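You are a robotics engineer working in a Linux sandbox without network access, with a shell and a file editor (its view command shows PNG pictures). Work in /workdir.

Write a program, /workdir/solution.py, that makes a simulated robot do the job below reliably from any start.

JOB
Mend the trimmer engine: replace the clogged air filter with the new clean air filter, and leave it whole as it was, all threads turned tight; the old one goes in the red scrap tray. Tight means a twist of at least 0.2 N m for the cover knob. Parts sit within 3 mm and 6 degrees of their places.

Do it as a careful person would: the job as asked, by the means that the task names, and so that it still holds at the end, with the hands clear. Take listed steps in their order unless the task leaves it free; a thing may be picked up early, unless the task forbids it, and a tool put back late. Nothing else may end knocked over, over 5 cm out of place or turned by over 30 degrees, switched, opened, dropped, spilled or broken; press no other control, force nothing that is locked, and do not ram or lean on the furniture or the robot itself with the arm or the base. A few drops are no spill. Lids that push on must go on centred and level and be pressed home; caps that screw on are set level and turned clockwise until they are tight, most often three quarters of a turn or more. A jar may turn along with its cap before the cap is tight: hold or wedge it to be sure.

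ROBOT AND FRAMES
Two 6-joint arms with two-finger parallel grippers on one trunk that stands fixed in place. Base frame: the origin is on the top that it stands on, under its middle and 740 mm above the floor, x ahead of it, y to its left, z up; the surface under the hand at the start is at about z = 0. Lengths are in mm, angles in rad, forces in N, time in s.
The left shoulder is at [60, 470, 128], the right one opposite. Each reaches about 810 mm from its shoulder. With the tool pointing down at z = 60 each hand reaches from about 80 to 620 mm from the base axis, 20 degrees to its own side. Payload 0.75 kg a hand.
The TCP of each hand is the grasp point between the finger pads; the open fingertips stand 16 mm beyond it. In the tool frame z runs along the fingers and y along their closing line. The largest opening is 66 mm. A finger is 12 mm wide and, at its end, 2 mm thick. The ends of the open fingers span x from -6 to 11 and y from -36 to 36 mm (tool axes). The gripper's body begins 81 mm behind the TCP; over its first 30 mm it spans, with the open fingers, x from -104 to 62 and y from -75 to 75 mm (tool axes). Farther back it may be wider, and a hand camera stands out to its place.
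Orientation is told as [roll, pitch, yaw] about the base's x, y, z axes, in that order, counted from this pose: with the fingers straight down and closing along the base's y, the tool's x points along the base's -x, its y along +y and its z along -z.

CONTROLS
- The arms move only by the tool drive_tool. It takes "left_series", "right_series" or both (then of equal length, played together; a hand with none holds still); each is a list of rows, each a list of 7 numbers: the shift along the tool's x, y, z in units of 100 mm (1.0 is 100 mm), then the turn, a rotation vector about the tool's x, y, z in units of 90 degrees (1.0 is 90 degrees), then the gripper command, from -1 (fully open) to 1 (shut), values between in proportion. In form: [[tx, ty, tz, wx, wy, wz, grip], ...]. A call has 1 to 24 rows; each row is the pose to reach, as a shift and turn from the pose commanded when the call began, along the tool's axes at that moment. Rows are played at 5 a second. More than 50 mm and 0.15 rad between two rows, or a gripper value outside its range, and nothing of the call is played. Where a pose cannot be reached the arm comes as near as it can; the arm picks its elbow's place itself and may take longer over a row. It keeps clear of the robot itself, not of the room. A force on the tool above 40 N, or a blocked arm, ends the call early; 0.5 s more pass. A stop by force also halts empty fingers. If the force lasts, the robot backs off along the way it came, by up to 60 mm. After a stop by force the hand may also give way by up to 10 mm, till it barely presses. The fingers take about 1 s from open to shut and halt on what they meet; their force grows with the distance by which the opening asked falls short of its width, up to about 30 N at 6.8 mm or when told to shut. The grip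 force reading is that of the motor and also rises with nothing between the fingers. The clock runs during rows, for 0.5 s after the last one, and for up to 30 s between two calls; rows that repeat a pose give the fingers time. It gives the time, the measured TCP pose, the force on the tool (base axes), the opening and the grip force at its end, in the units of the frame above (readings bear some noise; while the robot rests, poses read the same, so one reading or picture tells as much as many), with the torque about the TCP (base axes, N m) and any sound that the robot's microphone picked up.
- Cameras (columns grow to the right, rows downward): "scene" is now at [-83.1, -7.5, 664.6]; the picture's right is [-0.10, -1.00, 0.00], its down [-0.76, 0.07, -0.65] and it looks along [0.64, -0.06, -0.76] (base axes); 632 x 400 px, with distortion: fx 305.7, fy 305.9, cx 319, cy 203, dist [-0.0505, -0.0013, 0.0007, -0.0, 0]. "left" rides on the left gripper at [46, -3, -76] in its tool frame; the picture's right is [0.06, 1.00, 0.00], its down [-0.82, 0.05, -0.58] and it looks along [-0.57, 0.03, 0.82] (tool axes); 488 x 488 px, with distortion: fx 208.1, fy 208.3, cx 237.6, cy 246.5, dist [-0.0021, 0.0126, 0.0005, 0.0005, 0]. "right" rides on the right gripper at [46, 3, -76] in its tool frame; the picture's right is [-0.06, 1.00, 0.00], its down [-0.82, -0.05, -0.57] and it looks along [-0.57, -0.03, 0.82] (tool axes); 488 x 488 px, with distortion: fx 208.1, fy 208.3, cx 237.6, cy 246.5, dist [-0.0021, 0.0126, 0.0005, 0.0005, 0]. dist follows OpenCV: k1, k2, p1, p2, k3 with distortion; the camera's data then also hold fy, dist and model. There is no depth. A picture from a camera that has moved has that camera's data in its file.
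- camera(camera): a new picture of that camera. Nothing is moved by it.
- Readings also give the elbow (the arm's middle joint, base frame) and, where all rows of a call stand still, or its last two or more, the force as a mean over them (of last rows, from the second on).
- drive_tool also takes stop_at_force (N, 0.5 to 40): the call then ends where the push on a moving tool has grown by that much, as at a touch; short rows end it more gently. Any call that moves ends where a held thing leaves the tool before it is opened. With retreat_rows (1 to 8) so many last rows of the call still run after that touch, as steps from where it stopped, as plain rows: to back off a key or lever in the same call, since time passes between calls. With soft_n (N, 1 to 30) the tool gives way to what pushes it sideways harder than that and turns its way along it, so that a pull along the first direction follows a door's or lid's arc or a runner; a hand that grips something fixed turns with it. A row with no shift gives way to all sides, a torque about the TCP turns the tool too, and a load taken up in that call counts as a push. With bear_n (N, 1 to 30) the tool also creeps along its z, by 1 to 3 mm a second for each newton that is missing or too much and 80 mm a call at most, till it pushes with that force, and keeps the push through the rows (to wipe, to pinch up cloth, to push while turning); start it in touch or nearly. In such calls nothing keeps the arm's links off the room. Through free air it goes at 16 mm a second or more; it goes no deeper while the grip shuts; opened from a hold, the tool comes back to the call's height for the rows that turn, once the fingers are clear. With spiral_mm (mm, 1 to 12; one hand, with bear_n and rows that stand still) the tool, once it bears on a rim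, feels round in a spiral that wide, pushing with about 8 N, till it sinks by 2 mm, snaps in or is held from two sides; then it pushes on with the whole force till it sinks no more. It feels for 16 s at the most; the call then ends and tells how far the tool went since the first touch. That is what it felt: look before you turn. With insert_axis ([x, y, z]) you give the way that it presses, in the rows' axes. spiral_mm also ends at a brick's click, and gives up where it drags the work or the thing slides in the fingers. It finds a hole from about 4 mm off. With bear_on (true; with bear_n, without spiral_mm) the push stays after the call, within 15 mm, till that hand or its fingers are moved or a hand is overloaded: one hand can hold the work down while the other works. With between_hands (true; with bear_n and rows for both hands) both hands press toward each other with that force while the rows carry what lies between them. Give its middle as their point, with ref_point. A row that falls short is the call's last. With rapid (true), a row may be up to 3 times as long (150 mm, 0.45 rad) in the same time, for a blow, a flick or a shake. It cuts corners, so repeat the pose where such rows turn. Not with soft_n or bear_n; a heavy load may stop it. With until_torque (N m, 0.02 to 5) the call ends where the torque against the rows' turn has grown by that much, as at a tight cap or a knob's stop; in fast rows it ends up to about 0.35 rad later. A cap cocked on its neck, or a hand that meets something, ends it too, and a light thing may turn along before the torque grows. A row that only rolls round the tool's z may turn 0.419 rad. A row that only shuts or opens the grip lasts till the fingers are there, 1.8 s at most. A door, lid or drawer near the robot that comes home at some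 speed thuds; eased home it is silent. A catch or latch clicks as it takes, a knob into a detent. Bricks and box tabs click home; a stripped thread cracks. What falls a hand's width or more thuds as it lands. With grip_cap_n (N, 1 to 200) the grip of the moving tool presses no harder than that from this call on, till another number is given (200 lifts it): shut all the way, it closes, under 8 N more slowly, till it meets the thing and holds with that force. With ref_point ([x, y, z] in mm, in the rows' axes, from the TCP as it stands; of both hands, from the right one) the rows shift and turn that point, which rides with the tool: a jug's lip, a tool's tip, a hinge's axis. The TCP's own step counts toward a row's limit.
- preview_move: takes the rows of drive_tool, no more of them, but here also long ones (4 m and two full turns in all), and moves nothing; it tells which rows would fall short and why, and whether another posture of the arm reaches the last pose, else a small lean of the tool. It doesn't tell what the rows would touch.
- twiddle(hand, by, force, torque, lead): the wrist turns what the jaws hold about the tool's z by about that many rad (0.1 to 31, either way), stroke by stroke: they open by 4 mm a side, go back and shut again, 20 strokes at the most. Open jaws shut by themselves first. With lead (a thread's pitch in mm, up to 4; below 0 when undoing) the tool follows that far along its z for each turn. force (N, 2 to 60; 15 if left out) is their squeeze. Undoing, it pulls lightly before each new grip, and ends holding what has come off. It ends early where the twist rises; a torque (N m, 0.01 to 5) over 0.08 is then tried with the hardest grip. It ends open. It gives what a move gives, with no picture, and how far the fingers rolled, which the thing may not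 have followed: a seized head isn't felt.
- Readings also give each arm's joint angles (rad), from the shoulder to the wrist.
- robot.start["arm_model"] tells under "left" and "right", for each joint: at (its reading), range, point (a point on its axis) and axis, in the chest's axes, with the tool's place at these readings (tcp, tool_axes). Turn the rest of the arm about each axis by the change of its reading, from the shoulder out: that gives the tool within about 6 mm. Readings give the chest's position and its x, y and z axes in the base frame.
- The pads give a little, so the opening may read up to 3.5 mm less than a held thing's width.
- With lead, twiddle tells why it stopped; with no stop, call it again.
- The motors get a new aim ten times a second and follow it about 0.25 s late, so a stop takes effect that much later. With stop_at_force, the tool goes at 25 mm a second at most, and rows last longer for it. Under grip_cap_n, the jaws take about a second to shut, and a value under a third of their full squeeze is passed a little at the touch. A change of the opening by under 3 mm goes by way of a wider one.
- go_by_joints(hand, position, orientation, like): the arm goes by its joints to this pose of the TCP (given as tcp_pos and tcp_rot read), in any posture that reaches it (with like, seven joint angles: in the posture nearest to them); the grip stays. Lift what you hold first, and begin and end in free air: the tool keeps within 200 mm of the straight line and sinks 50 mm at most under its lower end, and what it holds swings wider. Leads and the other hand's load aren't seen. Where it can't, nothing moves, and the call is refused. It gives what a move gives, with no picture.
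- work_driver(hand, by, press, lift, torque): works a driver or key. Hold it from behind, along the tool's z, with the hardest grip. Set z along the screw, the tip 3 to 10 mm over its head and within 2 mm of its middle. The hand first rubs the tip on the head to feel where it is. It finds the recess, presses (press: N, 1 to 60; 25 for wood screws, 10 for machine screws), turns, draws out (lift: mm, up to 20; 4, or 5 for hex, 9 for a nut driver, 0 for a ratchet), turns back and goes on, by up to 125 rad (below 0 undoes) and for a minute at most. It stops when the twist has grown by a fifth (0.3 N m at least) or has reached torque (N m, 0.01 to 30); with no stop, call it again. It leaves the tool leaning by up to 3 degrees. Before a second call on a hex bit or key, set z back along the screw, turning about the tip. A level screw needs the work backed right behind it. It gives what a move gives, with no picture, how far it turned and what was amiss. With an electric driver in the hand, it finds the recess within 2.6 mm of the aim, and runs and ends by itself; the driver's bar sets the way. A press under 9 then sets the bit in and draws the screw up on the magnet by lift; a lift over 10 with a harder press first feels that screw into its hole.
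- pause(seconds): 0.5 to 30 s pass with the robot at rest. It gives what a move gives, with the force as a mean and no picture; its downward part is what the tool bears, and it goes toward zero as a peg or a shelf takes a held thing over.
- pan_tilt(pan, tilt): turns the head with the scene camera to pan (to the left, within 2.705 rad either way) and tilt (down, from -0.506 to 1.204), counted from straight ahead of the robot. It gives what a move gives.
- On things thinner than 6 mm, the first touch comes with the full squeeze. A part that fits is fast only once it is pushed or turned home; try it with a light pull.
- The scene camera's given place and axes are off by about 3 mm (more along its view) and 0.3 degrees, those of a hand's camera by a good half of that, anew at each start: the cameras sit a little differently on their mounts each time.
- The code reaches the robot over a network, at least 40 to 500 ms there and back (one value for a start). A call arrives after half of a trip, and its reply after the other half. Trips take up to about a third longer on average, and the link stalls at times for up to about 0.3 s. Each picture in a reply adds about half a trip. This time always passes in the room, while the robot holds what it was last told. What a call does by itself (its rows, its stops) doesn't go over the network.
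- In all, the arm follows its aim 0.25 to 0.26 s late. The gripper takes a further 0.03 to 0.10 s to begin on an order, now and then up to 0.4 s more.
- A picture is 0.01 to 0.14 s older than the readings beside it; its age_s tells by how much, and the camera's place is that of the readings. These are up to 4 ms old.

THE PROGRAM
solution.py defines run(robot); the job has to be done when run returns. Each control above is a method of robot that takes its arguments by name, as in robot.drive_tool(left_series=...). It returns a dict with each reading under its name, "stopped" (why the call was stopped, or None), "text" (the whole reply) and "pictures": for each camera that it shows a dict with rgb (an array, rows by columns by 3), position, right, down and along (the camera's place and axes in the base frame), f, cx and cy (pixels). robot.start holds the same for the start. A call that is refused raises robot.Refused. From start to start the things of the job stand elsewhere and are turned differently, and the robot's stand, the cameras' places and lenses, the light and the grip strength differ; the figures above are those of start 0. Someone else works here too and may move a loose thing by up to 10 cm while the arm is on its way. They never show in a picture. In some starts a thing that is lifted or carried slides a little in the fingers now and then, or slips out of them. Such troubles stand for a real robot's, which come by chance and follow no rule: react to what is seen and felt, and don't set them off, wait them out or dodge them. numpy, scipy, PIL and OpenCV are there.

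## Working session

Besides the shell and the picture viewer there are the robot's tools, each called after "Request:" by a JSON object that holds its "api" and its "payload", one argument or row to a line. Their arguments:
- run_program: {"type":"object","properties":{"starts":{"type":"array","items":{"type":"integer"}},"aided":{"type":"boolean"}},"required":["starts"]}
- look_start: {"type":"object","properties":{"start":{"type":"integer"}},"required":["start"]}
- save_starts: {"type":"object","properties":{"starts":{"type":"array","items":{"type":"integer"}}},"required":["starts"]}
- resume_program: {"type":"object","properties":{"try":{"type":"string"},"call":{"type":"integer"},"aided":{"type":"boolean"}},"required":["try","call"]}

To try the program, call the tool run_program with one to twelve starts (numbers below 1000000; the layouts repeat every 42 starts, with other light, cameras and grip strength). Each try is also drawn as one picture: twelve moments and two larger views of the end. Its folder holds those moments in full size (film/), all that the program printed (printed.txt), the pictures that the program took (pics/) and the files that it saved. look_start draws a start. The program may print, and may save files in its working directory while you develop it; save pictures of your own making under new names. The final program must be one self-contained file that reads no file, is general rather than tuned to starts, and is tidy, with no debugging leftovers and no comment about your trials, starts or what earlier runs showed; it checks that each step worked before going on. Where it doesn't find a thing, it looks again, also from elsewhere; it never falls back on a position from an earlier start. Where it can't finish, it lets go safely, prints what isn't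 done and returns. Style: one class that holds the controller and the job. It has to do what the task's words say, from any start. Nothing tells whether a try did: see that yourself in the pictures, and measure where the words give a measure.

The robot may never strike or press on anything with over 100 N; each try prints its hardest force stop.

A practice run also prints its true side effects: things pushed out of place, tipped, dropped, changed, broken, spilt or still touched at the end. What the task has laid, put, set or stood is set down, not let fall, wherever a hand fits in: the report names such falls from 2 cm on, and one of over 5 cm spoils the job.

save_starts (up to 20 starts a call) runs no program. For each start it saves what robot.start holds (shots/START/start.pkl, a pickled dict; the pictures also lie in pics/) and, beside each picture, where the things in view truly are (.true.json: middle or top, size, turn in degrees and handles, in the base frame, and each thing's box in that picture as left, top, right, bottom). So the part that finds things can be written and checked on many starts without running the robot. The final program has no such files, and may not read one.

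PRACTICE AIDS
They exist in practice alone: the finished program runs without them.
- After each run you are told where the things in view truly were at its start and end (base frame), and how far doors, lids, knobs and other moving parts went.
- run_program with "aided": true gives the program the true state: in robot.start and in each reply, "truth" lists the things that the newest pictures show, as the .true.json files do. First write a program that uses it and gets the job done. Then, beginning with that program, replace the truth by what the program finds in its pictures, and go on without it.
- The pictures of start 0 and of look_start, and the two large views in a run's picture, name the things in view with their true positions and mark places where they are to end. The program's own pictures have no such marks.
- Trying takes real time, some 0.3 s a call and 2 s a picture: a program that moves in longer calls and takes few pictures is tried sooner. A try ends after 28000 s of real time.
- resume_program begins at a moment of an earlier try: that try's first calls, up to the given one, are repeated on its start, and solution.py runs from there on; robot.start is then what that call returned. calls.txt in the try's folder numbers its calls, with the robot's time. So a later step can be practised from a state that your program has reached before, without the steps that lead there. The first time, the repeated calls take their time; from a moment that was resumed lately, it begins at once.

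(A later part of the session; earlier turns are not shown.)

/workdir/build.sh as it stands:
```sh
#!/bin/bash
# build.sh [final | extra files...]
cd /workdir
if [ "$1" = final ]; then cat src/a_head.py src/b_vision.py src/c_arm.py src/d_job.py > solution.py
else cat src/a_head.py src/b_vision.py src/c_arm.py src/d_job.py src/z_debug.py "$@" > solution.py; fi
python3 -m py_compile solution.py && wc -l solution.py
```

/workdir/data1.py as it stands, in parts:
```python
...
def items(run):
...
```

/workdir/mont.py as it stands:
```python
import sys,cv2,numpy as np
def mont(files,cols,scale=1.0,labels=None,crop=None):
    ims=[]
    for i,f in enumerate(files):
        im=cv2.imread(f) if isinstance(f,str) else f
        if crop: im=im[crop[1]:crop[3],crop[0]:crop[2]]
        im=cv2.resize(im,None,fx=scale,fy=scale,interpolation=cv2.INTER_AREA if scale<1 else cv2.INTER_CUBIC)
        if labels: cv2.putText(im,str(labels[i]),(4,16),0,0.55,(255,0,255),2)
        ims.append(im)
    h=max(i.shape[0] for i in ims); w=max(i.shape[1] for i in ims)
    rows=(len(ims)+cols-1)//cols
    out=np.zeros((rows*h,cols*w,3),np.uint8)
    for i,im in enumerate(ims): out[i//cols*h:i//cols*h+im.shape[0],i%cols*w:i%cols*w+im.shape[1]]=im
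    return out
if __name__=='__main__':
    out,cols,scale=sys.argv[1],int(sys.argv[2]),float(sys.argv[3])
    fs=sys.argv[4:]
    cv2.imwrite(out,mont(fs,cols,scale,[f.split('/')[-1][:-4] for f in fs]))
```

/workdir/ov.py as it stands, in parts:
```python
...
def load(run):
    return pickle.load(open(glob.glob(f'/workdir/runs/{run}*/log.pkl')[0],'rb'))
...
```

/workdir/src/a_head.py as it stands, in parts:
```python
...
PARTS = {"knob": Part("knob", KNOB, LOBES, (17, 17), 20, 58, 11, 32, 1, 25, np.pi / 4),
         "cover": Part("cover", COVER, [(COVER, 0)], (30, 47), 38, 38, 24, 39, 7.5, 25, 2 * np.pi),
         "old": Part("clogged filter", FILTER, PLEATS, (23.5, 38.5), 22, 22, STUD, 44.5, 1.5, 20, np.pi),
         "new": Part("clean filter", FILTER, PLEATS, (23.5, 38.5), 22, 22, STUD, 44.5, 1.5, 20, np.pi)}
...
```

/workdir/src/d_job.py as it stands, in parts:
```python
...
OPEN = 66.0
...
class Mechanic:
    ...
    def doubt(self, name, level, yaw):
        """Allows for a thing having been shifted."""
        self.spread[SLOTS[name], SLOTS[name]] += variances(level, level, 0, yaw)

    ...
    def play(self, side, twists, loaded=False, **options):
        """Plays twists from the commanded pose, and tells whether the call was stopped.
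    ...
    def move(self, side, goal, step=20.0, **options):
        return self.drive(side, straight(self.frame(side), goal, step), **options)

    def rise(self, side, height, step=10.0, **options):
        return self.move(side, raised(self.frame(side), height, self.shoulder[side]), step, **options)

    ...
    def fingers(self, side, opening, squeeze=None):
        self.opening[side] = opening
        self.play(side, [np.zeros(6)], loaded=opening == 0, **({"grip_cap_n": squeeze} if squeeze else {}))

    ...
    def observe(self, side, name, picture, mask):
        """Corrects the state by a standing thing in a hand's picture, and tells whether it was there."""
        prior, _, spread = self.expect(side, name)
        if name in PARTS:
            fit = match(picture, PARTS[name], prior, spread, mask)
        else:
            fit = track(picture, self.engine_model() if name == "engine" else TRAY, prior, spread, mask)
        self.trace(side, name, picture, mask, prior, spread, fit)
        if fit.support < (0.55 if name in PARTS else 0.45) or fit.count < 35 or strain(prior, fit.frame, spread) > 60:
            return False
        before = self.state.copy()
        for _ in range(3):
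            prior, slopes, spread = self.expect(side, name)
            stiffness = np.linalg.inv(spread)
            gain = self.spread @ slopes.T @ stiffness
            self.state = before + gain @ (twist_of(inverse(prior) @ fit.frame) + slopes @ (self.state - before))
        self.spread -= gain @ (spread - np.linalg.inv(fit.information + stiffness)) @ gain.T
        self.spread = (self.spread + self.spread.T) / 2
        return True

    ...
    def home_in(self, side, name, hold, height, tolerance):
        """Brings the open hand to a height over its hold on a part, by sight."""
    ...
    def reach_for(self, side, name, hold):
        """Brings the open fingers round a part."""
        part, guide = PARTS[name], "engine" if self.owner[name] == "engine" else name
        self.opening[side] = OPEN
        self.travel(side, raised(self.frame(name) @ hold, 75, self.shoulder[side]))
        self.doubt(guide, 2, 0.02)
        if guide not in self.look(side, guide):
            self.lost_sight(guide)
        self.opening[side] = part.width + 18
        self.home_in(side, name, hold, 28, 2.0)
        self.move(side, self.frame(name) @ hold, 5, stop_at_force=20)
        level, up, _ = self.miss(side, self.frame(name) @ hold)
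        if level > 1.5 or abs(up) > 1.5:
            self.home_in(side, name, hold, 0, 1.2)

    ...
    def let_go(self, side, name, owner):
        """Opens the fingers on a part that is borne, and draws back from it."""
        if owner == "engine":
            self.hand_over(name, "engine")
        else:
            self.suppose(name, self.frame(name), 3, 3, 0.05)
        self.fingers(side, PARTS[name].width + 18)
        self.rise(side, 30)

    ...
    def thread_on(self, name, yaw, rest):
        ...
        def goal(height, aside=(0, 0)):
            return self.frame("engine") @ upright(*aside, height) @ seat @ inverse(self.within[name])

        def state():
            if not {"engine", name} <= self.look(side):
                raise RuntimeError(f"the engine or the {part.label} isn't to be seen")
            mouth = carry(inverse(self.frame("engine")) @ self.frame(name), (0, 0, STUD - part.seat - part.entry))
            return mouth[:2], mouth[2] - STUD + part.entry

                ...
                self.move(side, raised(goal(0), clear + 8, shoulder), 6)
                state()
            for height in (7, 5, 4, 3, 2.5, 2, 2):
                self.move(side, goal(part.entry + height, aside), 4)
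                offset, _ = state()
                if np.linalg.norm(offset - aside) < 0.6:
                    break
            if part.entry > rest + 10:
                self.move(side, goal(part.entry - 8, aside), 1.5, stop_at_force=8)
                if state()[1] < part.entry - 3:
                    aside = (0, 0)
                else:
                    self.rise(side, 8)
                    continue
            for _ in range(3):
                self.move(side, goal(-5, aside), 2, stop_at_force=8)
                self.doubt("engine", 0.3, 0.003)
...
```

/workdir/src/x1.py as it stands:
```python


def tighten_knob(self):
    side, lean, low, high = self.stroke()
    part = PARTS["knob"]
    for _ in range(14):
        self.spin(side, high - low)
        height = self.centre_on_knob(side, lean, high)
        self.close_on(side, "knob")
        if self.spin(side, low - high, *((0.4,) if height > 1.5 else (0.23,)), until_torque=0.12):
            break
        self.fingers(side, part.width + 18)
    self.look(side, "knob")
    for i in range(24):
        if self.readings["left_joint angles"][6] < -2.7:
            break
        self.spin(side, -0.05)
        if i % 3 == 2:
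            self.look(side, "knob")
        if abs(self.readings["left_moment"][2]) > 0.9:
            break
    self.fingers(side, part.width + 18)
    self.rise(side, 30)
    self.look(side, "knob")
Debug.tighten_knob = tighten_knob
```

```bash
cd /workdir; sed -n '/STEP 5/,/STEP 6 at n=194/p' runs/016_start6/printed.txt | cut -c1-200
```

```text
STEP 5 at n=127
[plan new] n=127 t=247
   -> ['left', ([0.0, 0.0, 2.0], 0, [0.0, 0.0]), ([253.0, 23.0, 161.0], 84, [0.0, 0.0]), True] 0.1s
[reach_for left new] n=127 t=247
    d128 t252 r to [ 260. -423.  310.] err [-2.8  0.3  0.9] [-0.3 -0.2 -0.2] F [-0.4, 0.6, -4.7] w 62.7 n 12 
    d129 t255 l to [390. 321. 102.] err [ 0.6  3.3 -1.2] [-0.   0.7 -0.6] F [-5.6, 2.5, -1.2] w 65.9 n 10 
    p130 engine/ sup 0.00 n 0 strain 0 [0. 0. 0.] [0. 0. 0.]
    p130 new/table sup 0.91 n 196 strain 0 [0.4 0.9 0.1] [ 0.1 -0.   0.2]
      = T new [386.0, 321.0, 15.0] -95.0 0 est [389.3 321.7  14.5]
    d131 t257 l to [389. 322.  55.] err [ 0.5 -1.6 -1.8] [0.  0.3 0.1] F [0.2, -0.2, 3.2] w 63.0 n 3 
    p132 engine/ sup 0.00 n 0 strain 0 [0. 0. 0.] [0. 0. 0.]
    p132 new/table sup 0.92 n 195 strain 5 [-1.2 -0.3 -0. ] [ 0.2  0.  -0.1]
      = T new [386.0, 321.0, 15.0] -95.0 0 est [389.5 321.   14.5]
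    d133 t260 l to [390. 321.  27.] err [-0.2 -1.  -2.7] [-0.5  0.5  0.1] F [1.0, -0.4, 3.7] w 63.0 n 6 
    d134 t261 l to [390. 321.  27.] err [-1.3  0.9 -5.4] [-0.1  0.5  0.3] F [5.8, -2.7, -1.5] w 63.0 n 1 
    p135 engine/ sup 0.00 n 0 strain 0 [0. 0. 0.] [0. 0. 0.]
    p135 new/table sup 0.92 n 194 strain 1 [-0.3 -0.3 -0. ] [ 0.4 -0.1 -0.1]
      = T new [386.0, 321.0, 15.0] -95.0 0 est [390.  320.8  14.6]
    d136 t263 l to [390. 321.  27.] err [ 0.3  0.8 -1.9] [-0.3  0.3  0.1] F [1.1, -0.4, -5.7] w 63.0 n 1 
    p137 engine/ sup 0.00 n 0 strain 0 [0. 0. 0.] [0. 0. 0.]
    p137 new/table sup 0.92 n 196 strain 1 [-0.3 -0.  -0.1] [ 0.3 -0.   0. ]
      = T new [386.0, 321.0, 15.0] -95.0 0 est [390.1 320.7  14.6]
[lift_off left new] n=138 t=266
    d139 t268 l to [391. 321.  62.] err [-0.3  0.4 -0.6] [-0.  0.  0.] F [0.2, 0.0, -6.0] w 44.4 n 7 
    p140 new/left sup 0.92 n 174 strain 0 [ 0.4 -0.6  0. ] [ 0.1 -0.1  0. ]
    p140 engine/ sup 0.00 n 0 strain 0 [0. 0. 0.] [0. 0. 0.]
      = inhand [0.6 0.3 1.1] [-0.3  0. ] T new [386.0, 322.0, 50.0] -95.0 0 est [390.5 321.4  49.1]
[thread_on new] n=140 t=268
    d142 t275 l to [253.  23. 233.] err [ 0.9 -0.1 -8.9] [-1.3 -0.6 -0.2] F [6.8, -15.2, 4.9] w 44.4 n 21 
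    p143 new/left sup 0.92 n 174 strain 0 [ 0. -0. -0.] [-0.1  0.   0. ]
    p143 engine/ sup 0.86 n 139 strain 2 [0.5 1.  1.7] [ 0.1 -0.4 -0. ]
      = new [-0.   0.1 60.4] [-0.5 -1.6] yaw -179.8 inhand [0.6 0.3 1.1] [-0.2  0. ] TE [241.0, -30.0] -97.0 T new [249.0, 23.0, 209.0] -96.0 1 est [253.1  23.8 209.9]
    d144 t277 l to [253.  23. 219.] err [-1.8 -1.  -5.7] [-0.7  0.2 -0.1] F [7.8, -15.5, 4.8] w 44.4 n 1 
    p145 new/left sup 0.90 n 173 strain 0 [-0. -0. -0.] [-0.   0.1 -0. ]
    p145 engine/ sup 0.88 n 120 strain 1 [ 0.   0.1 -0.5] [-0.  0.  0.]
      = new [ 1.1 -1.8 51.7] [ 0.2 -0.6] yaw -179.9 inhand [0.6 0.3 1.1] [-0.2  0.1] TE [241.0, -30.0] -97.0 T new [247.0, 22.0, 201.0] -97.0 0 est [250.9  22.7 201.2]
    d146 t279 l to [253.  23. 218.] err [-0.8 -0.5  0.4] [ 0.2 -0.2  0. ] F [4.4, -10.9, 2.3] w 44.4 n 2 
    p147 new/left sup 0.91 n 174 strain 0 [-0.  0.  0.] [ 0.   0.1 -0.1]
    p147 engine/ sup 0.86 n 144 strain 8 [-0.4 -0.9 -0.9] [-0.1  0.1 -0. ]
      = new [ 0.6 -0.4 56.9] [-0.3  0.4] yaw 179.9 inhand [0.6 0.3 1.1] [-0.2  0.2] TE [241.0, -30.0] -97.0 T new [249.0, 22.0, 206.0] -97.0 1 est [252.4  22.8 206.4]
    d148 t281 l to [253.  23. 216.] err [-0.9  1.7 -0.7] [-0.2  0.1  0.2] F [2.7, -5.0, 3.7] w 44.4 n 1 
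    p149 new/left sup 0.91 n 173 strain 0 [ 0. -0. -0.] [-0.  -0.1  0.1]
    p149 engine/ sup 0.87 n 117 strain 10 [1.1 0.3 0.8] [ 0.  -0.3  0.1]
      = new [-1.9 -1.1 52.8] [ 0.1 -0.3] yaw 179.9 inhand [0.6 0.3 1.1] [-0.2  0.2] TE [241.0, -30.0] -97.0 T new [248.0, 25.0, 200.0] -97.0 0 est [251.9  25.5 202.3]
    d150 t284 l to [253.  23. 215.] err [-0.1  1.4 -0.7] [-0.2  0.1  0.1] F [-5.6, 11.0, -4.5] w 44.4 n 1 
    p151 new/left sup 0.91 n 174 strain 0 [-0.   0.   0.1] [ 0.1 -0.  -0. ]
    p151 engine/ sup 0.87 n 124 strain 1 [-0.2 -0.3 -0.2] [-0.   0.  -0.1]
      = new [-1.3 -0.3 52.5] [ 0.2 -0.3] yaw 179.9 inhand [0.6 0.3 1.1] [-0.2  0.2] TE [241.0, -30.0] -97.0 T new [249.0, 24.0, 201.0] -97.0 0 est [252.7  24.9 201.9]
    d152 t286 l to [253.  23. 214.] err [0.3 0.3 0.2] [0.1 0.1 0.1] F [-4.9, 11.8, -4.5] w 44.4 n 1 
    p153 new/left sup 0.92 n 173 strain 0 [-0. -0. -0.] [ 0.   0.1 -0.1]
    p153 engine/ sup 0.87 n 132 strain 1 [-0.1 -0.2 -0.1] [-0.  -0.  -0.1]
      = new [-0.2  0.3 52.2] [0.1 0.2] yaw 179.9 inhand [0.6 0.2 1.1] [-0.3  0.2] TE [241.0, -30.0] -97.0 T new [250.0, 22.0, 201.0] -97.0 0 est [253.1  23.7 201.7]
    ! 154 ["stopped in row 3 (left hand): the force on the tool changed by as much as was asked; the commanded pose now lies on the row's line"]
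    d154 t288 l to [253.  23. 203.] err [ 1.  -0.1  4.8] [-0.1 -0.   0.1] F [3.7, -8.3, 2.2] w 44.4 n 8 STOP
    p155 new/left sup 0.92 n 174 strain 0 [ 0.  0. -0.] [-0.1 -0.1  0. ]
    p155 engine/ sup 0.87 n 120 strain 0 [ 0.1  0.  -0.1] [ 0. -0. -0.]
      = new [-0.   1.  45.9] [-0.1 -0.1] yaw 180.0 inhand [0.6 0.3 1.1] [-0.2  0.2] TE [241.0, -30.0] -97.0 T new [250.0, 22.0, 195.0] -97.0 0 est [253.8  23.5 195.3]
    ! 156 ["stopped in row 3 (left hand): the force on the tool changed by as much as was asked; the commanded pose now lies on the row's line"]
    d156 t290 l to [253.  23. 157.] err [ 1.   0.9 46.4] [-0.1 -0.3  0.1] F [3.6, -8.0, 2.8] w 44.4 n 26 STOP
    p157 new/left sup 0.92 n 174 strain 0 [0. 0. 0.] [ 0.1 -0.   0. ]
    p157 engine/ sup 0.87 n 113 strain 1 [ 0.   0.3 -0.1] [ 0.1 -0.  -0. ]
      = new [-1.   0.8 41.4] [-0.2 -0.2] yaw 180.0 inhand [0.6 0.3 1.1] [-0.2  0.1] TE [241.0, -30.0] -97.0 T new [250.0, 23.0, 190.0] -97.0 0 est [253.8  24.5 190.9]
    ! 158 ["stopped in row 3 (left hand): the force on the tool changed by as much as was asked; the commanded pose now lies on the row's line"]
    d158 t293 l to [253.  23. 157.] err [ 0.3  1.1 38.3] [-0.2 -0.3  0.1] F [4.7, -8.9, 3.7] w 44.4 n 24 STOP
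    p159 new/left sup 0.92 n 173 strain 0 [ 0. -0. -0.] [-0. -0.  0.]
    p159 engine/ sup 0.83 n 111 strain 4 [-0.1 -0.9  0.4] [-0.1 -0.  -0.1]
      = new [-1.   0.6 33.2] [-0.3 -0.2] yaw 180.0 inhand [0.6 0.3 1.1] [-0.2  0.1] TE [241.0, -30.0] -97.0 T new [250.0, 23.0, 181.0] -97.0 0 est [253.2  24.7 182.6]
    ! 160 ["stopped in row 20 (left hand): the force on the tool changed by as much as was asked; the commanded pose now lies on the row's lin"]
    d160 t299 l to [253.  23. 157.] err [-0.7  1.1  5.8] [ 1.  -0.6 -0.1] F [-2.8, 7.7, -5.6] w 44.4 n 20 STOP
    p161 new/left sup 0.90 n 172 strain 0 [-0.1 -0.   0.2] [ 0.7 -0.3 -0. ]
    p161 engine/ sup 0.81 n 91 strain 0 [ 0.  -0.1  0.2] [ 0.  -0.  -0.1]
      = new [-1.  -0.8  0.8] [0.1 0.7] yaw -179.9 inhand [0.6 0.2 0.9] [-0.9 -0.2] TE [241.0, -30.0] -97.0 T new [249.0, 23.0, 150.0] -96.0 1 est [251.6  24.8 150.3]
    d163 t303 l to [251.  25. 192.] err [-0.1  1.2 -0.4] [-0.6  0.2 -0.4] F [-4.7, 11.9, -3.8] w 62.6 n 3 
    p164 engine/ sup 0.80 n 176 strain 0 [-0.   0.2 -0.1] [ 0.1 -0.   0. ]
    p164 new/engine sup 0.90 n 195 strain 0 [-0.2 -0.1 -0.8] [ 0.1 -0.5 -0.1]
      = new [-0.8 -0.6  0. ] [0.2 0.1] yaw -180.0 TE [241.0, -30.0] -97.0 T new [249.0, 23.0, 149.0] -97.0 0 est [251.8  24.6 149.5]
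STEP 6 at n=164
[plan cover] n=164 t=303
   -> ['left', ([0.0, 0.0, 8.0], 0, [0.0, 0.0]), ([252.0, 24.0, 176.0], -96, [0.0, 0.0]), True] 0.1s
[reach_for left cover] n=164 t=303
    d165 t309 l to [230. 250. 121.] err [-2.5 -0.3  1.3] [ 0.6 -0.3  0.3] F [1.5, -0.7, 2.5] w 65.8 n 20 
    p166 engine/ sup 0.76 n 174 strain 2 [-0.3  0.8 -1.3] [-0.2  0.1 -0.1]
    p166 cover/table sup 0.95 n 138 strain 1 [-0.1 -1.3  0.4] [-0.2 -0.1  0.1]
      = TE [241.0, -30.0] -97.0 T cover [226.0, 248.0, 19.0] -179.0 0 est [229.9 250.7  19.3]
    d167 t311 l to [230. 251.  74.] err [-0.5 -1.3 -0.5] [ 0.2 -0.1 -0. ] F [1.3, -0.8, 3.5] w 56.7 n 3 
    p168 engine/ sup 0.81 n 126 strain 3 [ 0.4 -1.2  0.4] [ 0.1 -0.1 -0.3]
    p168 cover/table sup 0.88 n 138 strain 3 [0.6 0.7 0.2] [-0.1 -0.2 -0.1]
      = TE [241.0, -30.0] -97.0 T cover [226.0, 248.0, 19.0] -179.0 0 est [229.6 250.4  19.4]
    d169 t314 l to [230. 250.  46.] err [0.2 0.  1.3] [-0.  0. -0.] F [0.5, -0.8, 3.4] w 56.7 n 6 
[lift_off left cover] n=170 t=316
    d171 t318 l to [229. 251.  81.] err [ 0.7 -0.1  0.4] [-0.  -0.1  0. ] F [0.3, -0.1, -5.8] w 39.0 n 7 
    p172 cover/left sup 0.91 n 122 strain 0 [ 0.1  0.4 -0.2] [-0.3 -0.3 -0.4]
    p172 engine/ sup 0.79 n 143 strain 1 [ 0.  -0.3 -0.5] [-0.1  0.  -0.1]
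      = inhand [-1.   0.4  8.1] [-0.1  0.5] TE [241.0, -30.0] -97.0 T cover [226.0, 248.0, 54.0] -180.0 0 est [230.2 249.9  54.9]
[thread_on cover] n=172 t=318
    ! 173 ['stopped in row 9 (left hand): the held thing left the tool; the commanded pose is now the measured one']
Trouble at 'fit the cover': the cover has left the fingers
[recover ] n=173 t=322
    d175 t326 l to [230. 251. 303.] err [-2.   2.5 -0.1] [-0.1 -0.2 -0.3] F [-3.0, 5.6, -5.9] w 65.9 n 4 
STEP 6 at n=175
[search cover] n=175 t=326
    d176 t328 l to [218. 265. 200.] err [ 0.2 -0.7 -0.3] [ 0.1 -0.6  0.3] F [5.1, -6.0, 2.6] w 65.9 n 6 
    p177 engine/ sup 0.83 n 97 strain 3 [-0.4  0.9 -1.6] [-0.1  0.2  0.1]
   places [(np.float64(0.93), array([247., 256.])), (np.float64(0.41), array([239., 252.])), (np.float64(0.41), array([344., 348.])), (np.float64(0.37), array([362., 363.]))]
[visit cover] n=177 t=328
    d178 t332 l to [234. 271. 130.] err [ 1.7  0.8 -0.1] [ 0.1 -0.4 -0.1] F [0.0, -0.4, 2.3] w 65.9 n 3 
    p179 engine/ sup 0.88 n 38 strain 1 [0.4 0.1 0.9] [ 0.1 -0.1 -0. ]
    p179 cover/table sup 0.88 n 185 strain 0 [0.1 1.4 0.3] [-0.  -0.2  0.1]
      = TE [241.0, -30.0] -97.0 T cover [242.0, 253.0, 19.0] 135.0 0 est [246.4 254.9  19.2]
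[plan cover] n=179 t=332
   -> ['left', ([0.0, 0.0, 8.0], 0, [0.0, 0.0]), ([253.0, 24.0, 176.0], -97, [0.0, 0.0]), True] 0.1s
[reach_for left cover] n=179 t=332
    d180 t337 l to [246. 255. 121.] err [-0.2 -2.2 -0.5] [ 0.2  0.4 -0.1] F [-4.2, 3.7, -1.2] w 65.9 n 14 
    p181 engine/ sup 0.00 n 0 strain 0 [0. 0. 0.] [0. 0. 0.]
    p181 cover/table sup 0.96 n 138 strain 0 [ 0.4 -0.1 -0.1] [-0.  -0.1 -0.2]
      = T cover [242.0, 253.0, 19.0] 135.0 0 est [246.2 255.2  19.2]
    d182 t339 l to [246. 255.  74.] err [ 0.3 -2.5  1.8] [0.6 0.1 0. ] F [-0.4, -1.3, 3.5] w 56.5 n 3 
    p183 engine/ sup 0.00 n 0 strain 0 [0. 0. 0.] [0. 0. 0.]
    p183 cover/table sup 0.93 n 138 strain 4 [0.2 1.1 0.7] [ 0.  -0.1 -0.1]
      = T cover [242.0, 253.0, 19.0] 135.0 0 est [245.7 254.7  19.5]
    d184 t341 l to [246. 255.  74.] err [ 1.1  0.8 -1.9] [-0.2 -0.1  0.1] F [-0.7, 1.1, 0.9] w 56.5 n 1 
    p185 engine/ sup 0.00 n 0 strain 0 [0. 0. 0.] [0. 0. 0.]
    p185 cover/table sup 0.92 n 138 strain 3 [-0.5  0.4 -0.4] [ 0.1  0.  -0. ]
      = T cover [242.0, 253.0, 19.0] 135.0 0 est [245.6 254.5  19.3]
    d186 t344 l to [246. 255.  46.] err [ 1.1 -1.8  1.1] [ 0.2  0.3 -0.6] F [0.8, -0.3, 3.4] w 56.5 n 6 
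    d187 t345 l to [246. 255.  46.] err [-0.8 -0.1 -0.6] [-0.1  0.2 -0.3] F [5.0, -4.7, -1.5] w 56.5 n 1 
    p188 engine/ sup 0.00 n 0 strain 0 [0. 0. 0.] [0. 0. 0.]
    p188 cover/table sup 0.92 n 136 strain 0 [0.2 0.  0.2] [ 0.  -0.1  0.2]
      = T cover [242.0, 253.0, 19.0] 135.0 0 est [245.6 254.5  19.4]
[lift_off left cover] n=189 t=348
    d190 t350 l to [244. 254.  80.] err [-0.   1.3 -1.1] [-0.4 -0.2 -0.3] F [1.1, -0.4, -6.4] w 39.4 n 7 
    p191 cover/left sup 0.88 n 100 strain 0 [ 0.8  0.2 -0.1] [-0.1 -0.  -0.2]
    p191 engine/ sup 0.00 n 0 strain 0 [0. 0. 0.] [0. 0. 0.]
      = inhand [-1.1  0.1  6.4] [ 0.1 -0.1] T cover [241.0, 254.0, 53.0] 135.0 0 est [244.9 256.5  53.2]
[thread_on cover] n=191 t=350
    ! 192 ['heard: thud', 'stopped in row 9 (left hand): the held thing left the tool; the commanded pose is now the measured one']
Trouble at 'fit the cover': the cover has left the fingers
[recover ] n=192 t=353
    d194 t358 l to [245. 255. 299.] err [-0.8  1.7 -0. ] [-0.1 -0.1 -0.2] F [-3.3, 4.5, -5.3] w 66.1 n 5 
STEP 6 at n=194
```

View /workdir/runs/016_start6/film.png

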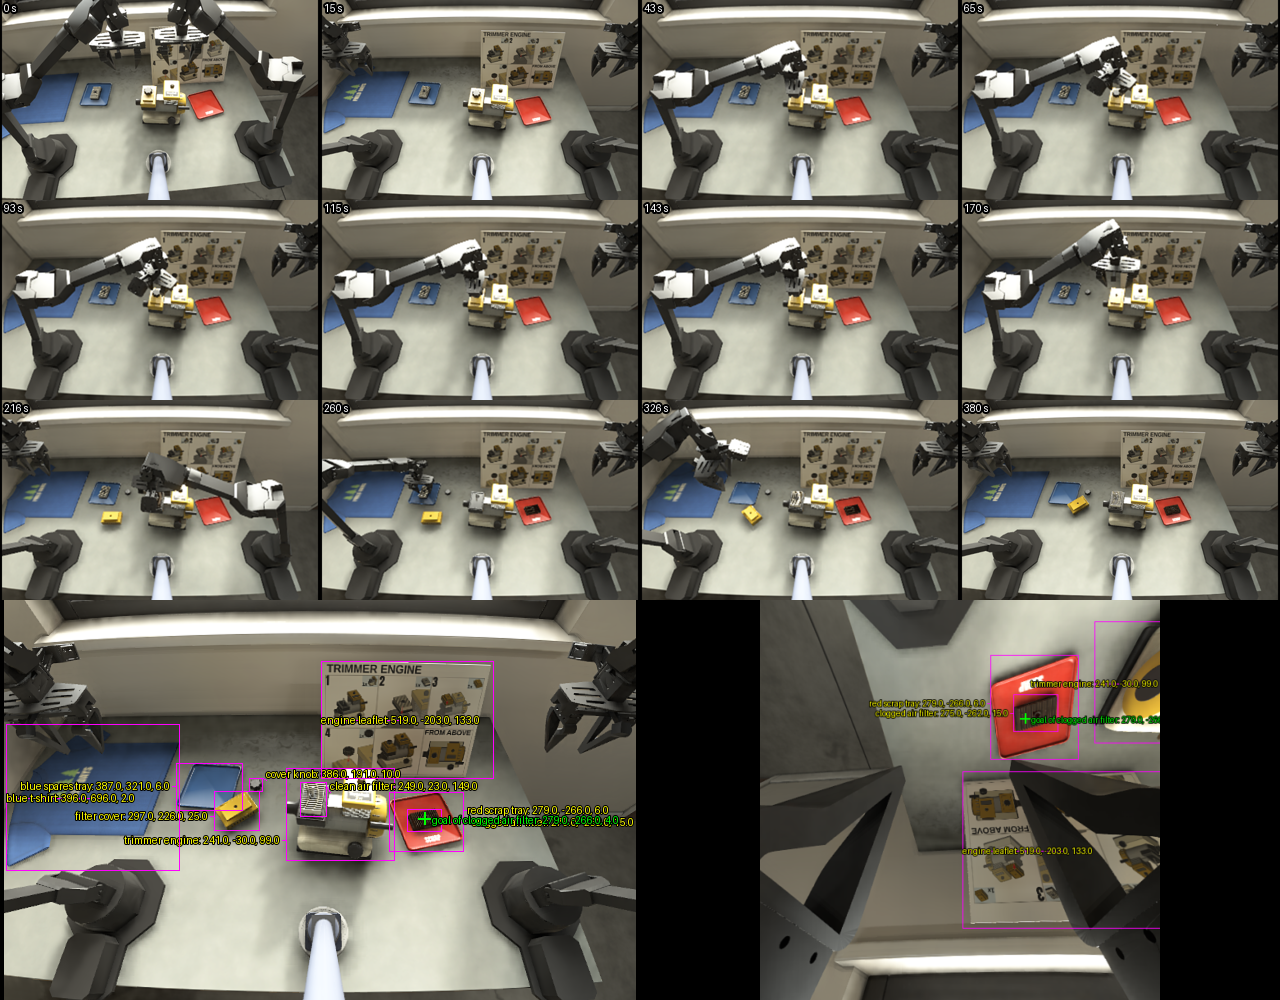

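```bash
cd /workdir; python3 - <<'EOF'
from ov import *
L=load('016_start6')
for n,c,a,r in L['log']:
    if n in (170,171,173,174,189,190,192,193) or (c=='drive_tool' and 30<min(r['left_width'],r['right_width'])<45 and 84<n<125):
        s='left' if 'left_series' in a else 'right'
        print(n,c,round(r['time'],1),s,r[s+'_tcp_pos'],r[s+'_width'],r[s+'_gripper_force'],len(a[s+'_series']),{k:v for k,v in a.items() if 'series' not in k},r['stopped'])
        if n in(173,192): print(np.array(a[s+'_series'])[:11]); print([l for l in r['text'].split('\n') if 'heard' in l])
EOF
grep -n "inhand" runs/016_start6/printed.txt | head -12 | cut -c1-170; rm -f v/a.png; python3 ov.py 016_start6 1.6 2 172 191
```

```text
94 drive_tool 180.9 left [253.6, 30.4, 189.9] 39.3 22.4 1 {'grip_cap_n': 25} None
95 drive_tool 184.2 left [253.8, 32.2, 245.2] 39.3 22.9 12 {} None
97 drive_tool 190.1 left [224.6, 252.4, 141.6] 39.3 22.4 20 {} None
98 drive_tool 191.3 left [227.1, 251.2, 87.0] 39.3 22.6 2 {} None
100 drive_tool 194.1 left [226.2, 252.6, 61.8] 39.3 22.4 5 {} None
101 drive_tool 196.7 left [226.3, 251.7, 49.2] 39.3 22.6 12 {'stop_at_force': 7} stopped in row 9 (left hand): the force on the tool changed by as much as was asked; the commanded pose now lies on the row's line, as far along as the tool got
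114 drive_tool 220.8 right [245.3, 22.5, 168.3] 44.3 17.5 1 {'grip_cap_n': 20} None
115 drive_tool 224.1 right [244.9, 21.5, 229.9] 44.3 18.2 12 {} None
117 drive_tool 230.0 right [283.8, -116.9, 281.7] 44.3 17.0 20 {} None
118 drive_tool 234.8 right [269.5, -266.1, 282.2] 44.3 16.6 20 {} None
119 drive_tool 236.5 right [270.0, -266.2, 165.3] 44.3 17.2 4 {} None
121 drive_tool 239.3 right [272.8, -262.8, 69.3] 44.3 17.2 4 {} None
123 drive_tool 241.8 right [274.6, -263.5, 45.4] 44.3 17.4 4 {} None
124 drive_tool 244.6 right [275.5, -261.9, 31.7] 44.3 17.3 11 {'stop_at_force': 7} stopped in row 10 (right hand): the force on the tool changed by as much as was asked; the commanded pose now lies on the row's line, as far along as the tool got
170 drive_tool 315.9 left [226.3, 254.2, 47.8] 39.0 23.1 1 {'grip_cap_n': 25} None
171 drive_tool 318.1 left [226.2, 254.1, 83.4] 39.0 22.3 7 {} None
173 drive_tool 321.7 left [223.6, 254.7, 264.3] 0.0 8.1 20 {} stopped in row 9 (left hand): the held thing left the tool; the commanded pose is now the measured one
[[ 0.   -0.02 -0.28  0.   -0.    0.    1.  ]
 [ 0.   -0.04 -0.57  0.   -0.    0.01  1.  ]
 [ 0.   -0.06 -0.85  0.   -0.    0.01  1.  ]
 [ 0.   -0.07 -1.13  0.   -0.    0.01  1.  ]
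 [ 0.01 -0.09 -1.42  0.   -0.    0.02  1.  ]
 [ 0.01 -0.1  -1.7   0.   -0.    0.02  1.  ]
 [-0.01 -0.1  -1.94  0.01  0.01  0.02  1.  ]
 [-0.18 -0.04 -1.94  0.01  0.   -0.05  1.  ]
 [-0.33 -0.   -1.94  0.01  0.01 -0.12  1.  ]
 [-0.49  0.04 -1.94  0.01  0.01 -0.2   1.  ]
 [-0.66  0.07 -1.94  0.01  0.01 -0.27  1.  ]]
[]
174 drive_tool 324.4 left [224.3, 255.6, 264.3] 65.9 0.1 1 {} None
189 drive_tool 347.5 left [241.2, 257.3, 45.9] 39.4 22.2 1 {'grip_cap_n': 25} None
190 drive_tool 349.8 left [240.4, 258.5, 79.9] 39.4 22.6 7 {} None
192 drive_tool 353.3 left [238.4, 258.7, 260.8] 0.1 6.4 20 {} stopped in row 9 (left hand): the held thing left the tool; the commanded pose is now the measured one
[[ 0.01  0.02 -0.29 -0.    0.    0.    1.  ]
 [ 0.03  0.03 -0.58 -0.    0.    0.01  1.  ]
 [ 0.04  0.05 -0.87 -0.    0.    0.01  1.  ]
 [ 0.05  0.06 -1.15 -0.    0.    0.01  1.  ]
 [ 0.06  0.07 -1.44 -0.    0.    0.01  1.  ]
 [ 0.07  0.09 -1.73 -0.    0.    0.02  1.  ]
 [ 0.08  0.07 -1.96 -0.01  0.    0.02  1.  ]
 [ 0.11 -0.01 -1.96 -0.01  0.    0.1   1.  ]
 [ 0.14 -0.06 -1.96 -0.01  0.    0.17  1.  ]
 [ 0.17 -0.12 -1.96 -0.01  0.    0.25  1.  ]
 [ 0.2  -0.18 -1.96 -0.01  0.    0.32  1.  ]]
['heard: thud']
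193 drive_tool 355.6 left [238.6, 258.9, 260.3] 66.1 0.0 1 {} None
89:      = knob [-0.6 -0.8 12. ] [-0.5 -0.6] yaw 94.9 inhand [-2.5  0.4  4.4] [0.1 0.5] TE [241.0, -30.0] -97.0 T knob [249.0, 23.0, 197.0] 156.0 1 est [251.4  24.  198.2
97:      = inhand [-2.9  0.5  5.1] [0.  0.9] T knob [386.0, 191.0, 48.0] 24.0 1 est [388.8 190.5  46.3]
126:      = cover [-0.6 -0.2 56.2] [-0.   0.3] yaw 0.2 inhand [1.3 0.2 9.2] [-0.4 -1.1] TE [241.0, -30.0] -97.0 T cover [249.0, 23.0, 213.0] -97.0 0 est [252.1  25.1 214.
131:      = inhand [1.3 0.3 9.4] [-0.3 -0.9] TE [241.0, -30.0] -97.0 T cover [227.0, 247.0, 56.0] -179.0 1 est [231.  248.9  57.2]
158:      = old [ 3.1 -0.8 62.1] [-0.9  2. ] yaw 0.1 inhand [0.3 0.1 5.2] [12.6  1.1] TE [241.0, -30.0] -97.0 T old [248.0, 21.0, 212.0] -97.0 2 est [251.7  21.1 211.7]
163:      = inhand [0.3 0.2 4.8] [12.4  2.1] T old [271.0, -266.0, 147.0] 12.0 2 est [ 272.2 -268.1  146.3]
168:      = inhand [0.2 0.2 4.8] [12.4  1.4] T old [273.0, -263.0, 52.0] 12.0 1 est [ 274.5 -264.5   50.5]
202:      = inhand [0.6 0.3 1.1] [-0.3  0. ] T new [386.0, 322.0, 50.0] -95.0 0 est [390.5 321.4  49.1]
207:      = new [-0.   0.1 60.4] [-0.5 -1.6] yaw -179.8 inhand [0.6 0.3 1.1] [-0.2  0. ] TE [241.0, -30.0] -97.0 T new [249.0, 23.0, 209.0] -96.0 1 est [253.1  23.8 209.9
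211:      = new [ 1.1 -1.8 51.7] [ 0.2 -0.6] yaw -179.9 inhand [0.6 0.3 1.1] [-0.2  0.1] TE [241.0, -30.0] -97.0 T new [247.0, 22.0, 201.0] -97.0 0 est [250.9  22.7 201.2
215:      = new [ 0.6 -0.4 56.9] [-0.3  0.4] yaw 179.9 inhand [0.6 0.3 1.1] [-0.2  0.2] TE [241.0, -30.0] -97.0 T new [249.0, 22.0, 206.0] -97.0 1 est [252.4  22.8 206.4]
219:      = new [-1.9 -1.1 52.8] [ 0.1 -0.3] yaw 179.9 inhand [0.6 0.3 1.1] [-0.2  0.2] TE [241.0, -30.0] -97.0 T new [248.0, 25.0, 200.0] -97.0 0 est [251.9  25.5 202.3]
```

View /workdir/v/a.png

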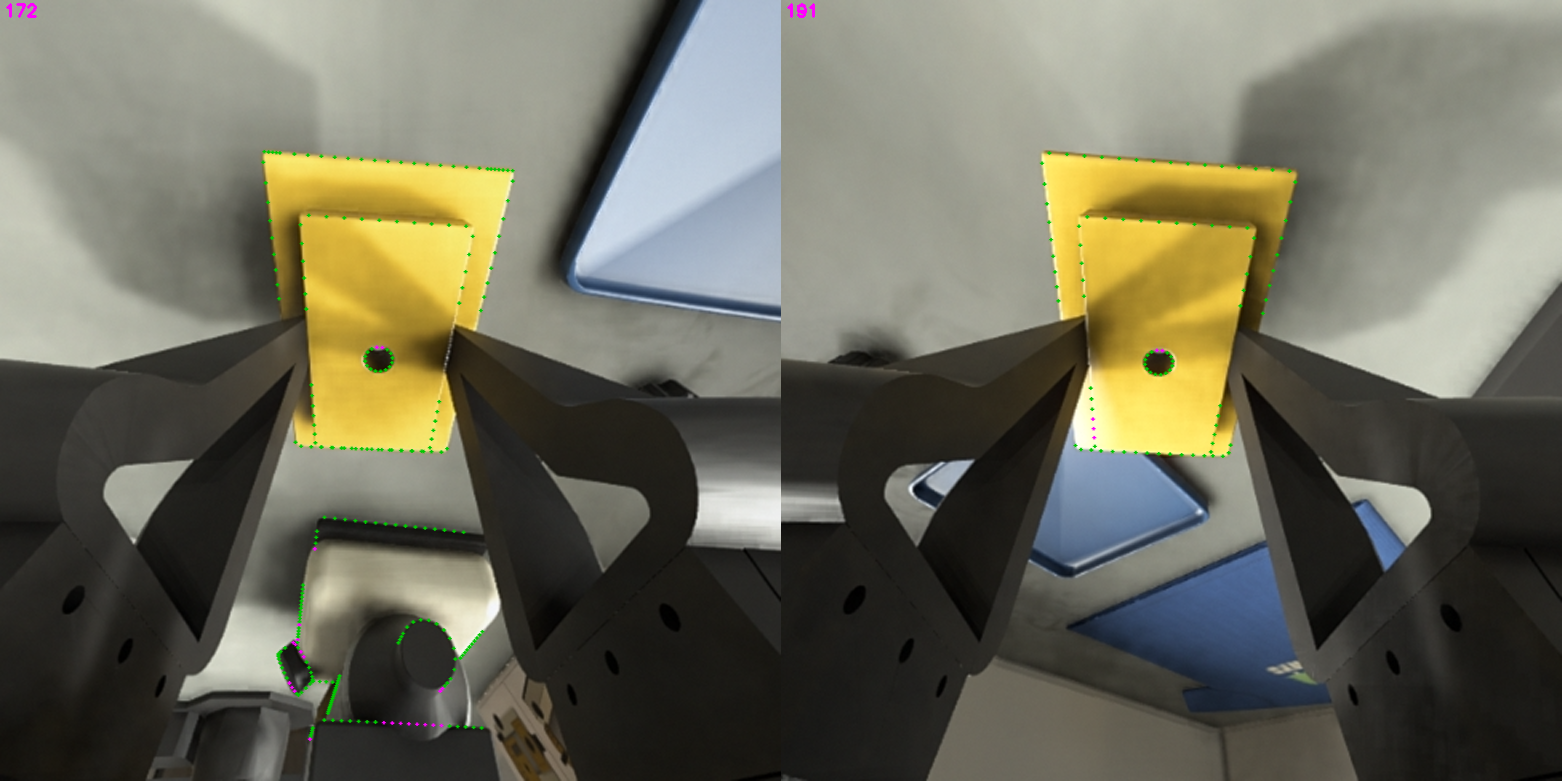

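```bash
cd /workdir; python3 - <<'EOF'
s=open('src/a_head.py').read()
s=s.replace('(30, 47), 38, 38, 24, 39, 7.5, 25, 2 * np.pi)','(30, 47), 38, 38, 24, 59, -11, 25, 2 * np.pi)')
open('src/a_head.py','w').write(s)
s=open('src/d_job.py').read()
s=s.replace('''        self.opening[side] = opening
        self.play(side, [np.zeros(6)], loaded''','''        self.opening[side] = min(opening, OPEN)
        self.play(side, [np.zeros(6)], loaded''')
s=s.replace('''        self.opening[side] = part.width + 18
        self.home_in(side, name, hold, 28, 2.0)''','''        self.opening[side] = min(part.width + 18, OPEN)
        self.home_in(side, name, hold, 26, 1.8)''')
s=s.replace('''        self.fingers(side, PARTS[name].width + 18)
        self.rise(side, 30)''','''        self.fingers(side, PARTS[name].width + 18)
        self.rise(side, 32 - PARTS[name].hold)''')
s=s.replace("self.move(side, goal(part.entry - 8, aside), 1.5, stop_at_force=8)","self.move(side, goal(part.entry - 8, aside), 1.5, stop_at_force=12)")
s=s.replace('''            for _ in range(3):
                self.move(side, goal(-5, aside), 2, stop_at_force=8)
                self.doubt("engine", 0.3, 0.003)
                if state()[1] < rest:
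                    return
''','''            heights = [np.inf, np.inf]
            while len(heights) < 4 or heights[-1] < heights[-3] - 2:
                self.move(side, goal(-5 + (rest > 5) * 6, aside), 2.5, stop_at_force=12)
                self.doubt("engine", 0.3, 0.003)
                heights.append(state()[1])
                if heights[-1] < rest:
                    return
''')
open('src/d_job.py','w').write(s)
EOF
./build.sh src/x1.py
```

```text
1533 solution.py
```

Request:
{"api": "run_program", "payload": {
  "starts": [6],
  "aided": true
}}

```text
start 6: the program ran to its end; ended at 645 s after 373 calls; force stops 0; side effects: none; picture: runs/017_start6/film.png
truly, at the start (base frame, mm): trimmer engine middle [241.0, -30.0, 99.0], turned -97.0 degrees; clean air filter middle [386.0, 321.0, 15.0], turned -95.0 degrees; filter cover middle [249.0, 22.0, 157.0], turned -97.0 degrees; cover knob middle [249.0, 22.0, 186.0], turned -97.0 degrees; scrap tray top [278.0, -266.0, 4.0], turned -78.0 degrees; engine leaflet middle [519.0, -203.0, 133.0], turned -90.0 degrees; red scrap tray middle [278.0, -266.0, 6.0], turned -78.0 degrees; blue spares tray middle [386.0, 321.0, 6.0], turned -95.0 degrees
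truly, at the end (base frame, mm): trimmer engine middle [253.0, -29.0, 99.0], turned -102.0 degrees; filter cover middle [266.0, 22.0, 157.0], turned -102.0 degrees; cover knob middle [266.0, 22.0, 186.0], turned 119.0 degrees; clogged air filter middle [275.0, -262.0, 15.0], turned 12.0 degrees; scrap tray top [278.0, -266.0, 4.0], turned -78.0 degrees; blue spares tray middle [386.0, 321.0, 6.0], turned -95.0 degrees; red scrap tray middle [278.0, -266.0, 6.0], turned -78.0 degrees; engine leaflet middle [519.0, -203.0, 133.0], turned -90.0 degrees; blue t-shirt middle [396.0, 696.0, 2.0], its own corners (two of the hem, then the upper outer ends) [[229.0, 465.0, 2.0], [562.0, 465.0, 2.0], [648.0, 811.0, 3.0], [144.0, 811.0, 3.0]], the middle of its top edge [396.0, 899.0, 2.0], 100% lying open
0, 186.0] 132.0 0 est [253.   23.2 185.9]
    s350 t616 spin -0.05 F [-1.0, -4.8, 5.8] M [-0.14, -0.02, 0.56] w 31.0 j6 1.148 
    s351 t617 spin -0.05 F [-4.4, 3.5, 1.2] M [-0.2, 0.0, 0.59] w 31.0 j6 1.103 
    s352 t618 spin -0.05 F [-3.3, 4.2, 1.6] M [-0.19, 0.01, 0.31] w 31.2 j6 1.031 
    p353 engine/ sup 0.73 n 202 strain 6 [0.3 0.5 0.1] [-0.1 -0.1  0.2]
    p353 knob/engine sup 0.77 n 49 strain 1 [0.2 0.3 0.3] [-0.3  0.1 -4.5]
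      = knob [-0.1  0.8 -0.3] [-0.2  0.3] yaw -12.5 TE [242.0, -30.0] -97.0 T knob [250.0, 22.0, 186.0] 126.0 0 est [253.4  23.  186.2]
    s354 t620 spin -0.05 F [-1.4, 1.5, 6.7] M [-0.15, -0.05, 0.25] w 29.8 j6 0.969 
    s355 t621 spin -0.05 F [-6.8, 11.0, -0.1] M [-0.23, -0.05, 0.26] w 29.5 j6 0.92 
    s356 t622 spin -0.05 F [-7.7, 15.0, -2.6] M [-0.22, -0.04, 0.26] w 29.2 j6 0.869 
    p357 engine/ sup 0.54 n 190 strain 25 [-1.3  1.2  0.3] [ 0.2  0.1 -0.4]
    p357 knob/engine sup 0.75 n 46 strain 4 [-1.   1.6  0.5] [ 0.3  0.8 -1.8]
      = knob [-0.7  2.6  0.2] [0.1 1.1] yaw -14.3 TE [244.0, -29.0] -98.0 T knob [253.0, 23.0, 186.0] 125.0 0 est [255.5  23.6 186.7]
    s358 t624 spin -0.05 F [-9.3, 19.6, -7.2] M [-0.25, 0.06, 0.31] w 28.9 j6 0.822 
    s359 t626 spin -0.05 F [-2.6, 6.7, 3.2] M [0.06, 0.07, 0.33] w 29.2 j6 0.773 
    s360 t627 spin -0.05 F [-3.2, 7.9, 2.6] M [0.0, 0.09, 0.32] w 29.1 j6 0.733 
    p361 engine/ sup 0.19 n 177 strain 1 [-0.1 -0.1 -0.1] [ 0.  -0.   0.2]
    s362 t628 spin -0.05 F [-2.5, 6.2, 5.4] M [0.03, 0.15, 0.4] w 29.1 j6 0.684 
    s363 t630 spin -0.05 F [-0.2, 3.9, 6.5] M [-0.09, 0.11, 0.41] w 28.7 j6 0.632 
    s364 t631 spin -0.05 F [-0.1, 2.8, 6.4] M [0.11, 0.17, 0.49] w 28.1 j6 0.593 
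    p365 engine/ sup 0.22 n 146 strain 1 [ 0.2  0.2 -0. ] [ 0.   0.  -0.1]
    s366 t633 spin -0.05 F [-7.3, 18.1, -5.6] M [-0.22, -0.08, 0.62] w 28.1 j6 0.56 
    s367 t634 spin -0.05 F [-3.3, 13.9, 2.0] M [0.16, 0.19, 0.09] w 25.1 j6 0.449 
    s368 t636 spin -0.05 F [-6.2, 16.7, -1.2] M [-0.12, -0.11, 0.12] w 23.7 j6 0.405 
    p369 engine/ sup 0.16 n 189 strain 1 [ 0.   0.6 -0. ] [ 0.  -0.   0.1]
    d371 t639 l to [251.  25. 227.] err [-0.2 -2.   0.3] [ 0.5 -0.4  0.8] F [-6.3, 12.1, -6.2] w 49.6 n 3 
    p372 engine/ sup 0.24 n 223 strain 3 [0.4 0.8 0.6] [ 0.1 -0.2  0.1]
    d373 t645 l to [260. 423. 310.] err [ 0.8  1.4 -4. ] [1.5 0.4 0.7] F [5.4, -1.0, 3.3] w 49.6 n 19 
END t 644.9 calls 373 offsets [ 22.  10.   2. -41. -34.  13.] [-0.7 -0.5  2.2] [ -5.   4.   2. -19.  -1.  29.] [-0.2  0.2 -0. ]
```

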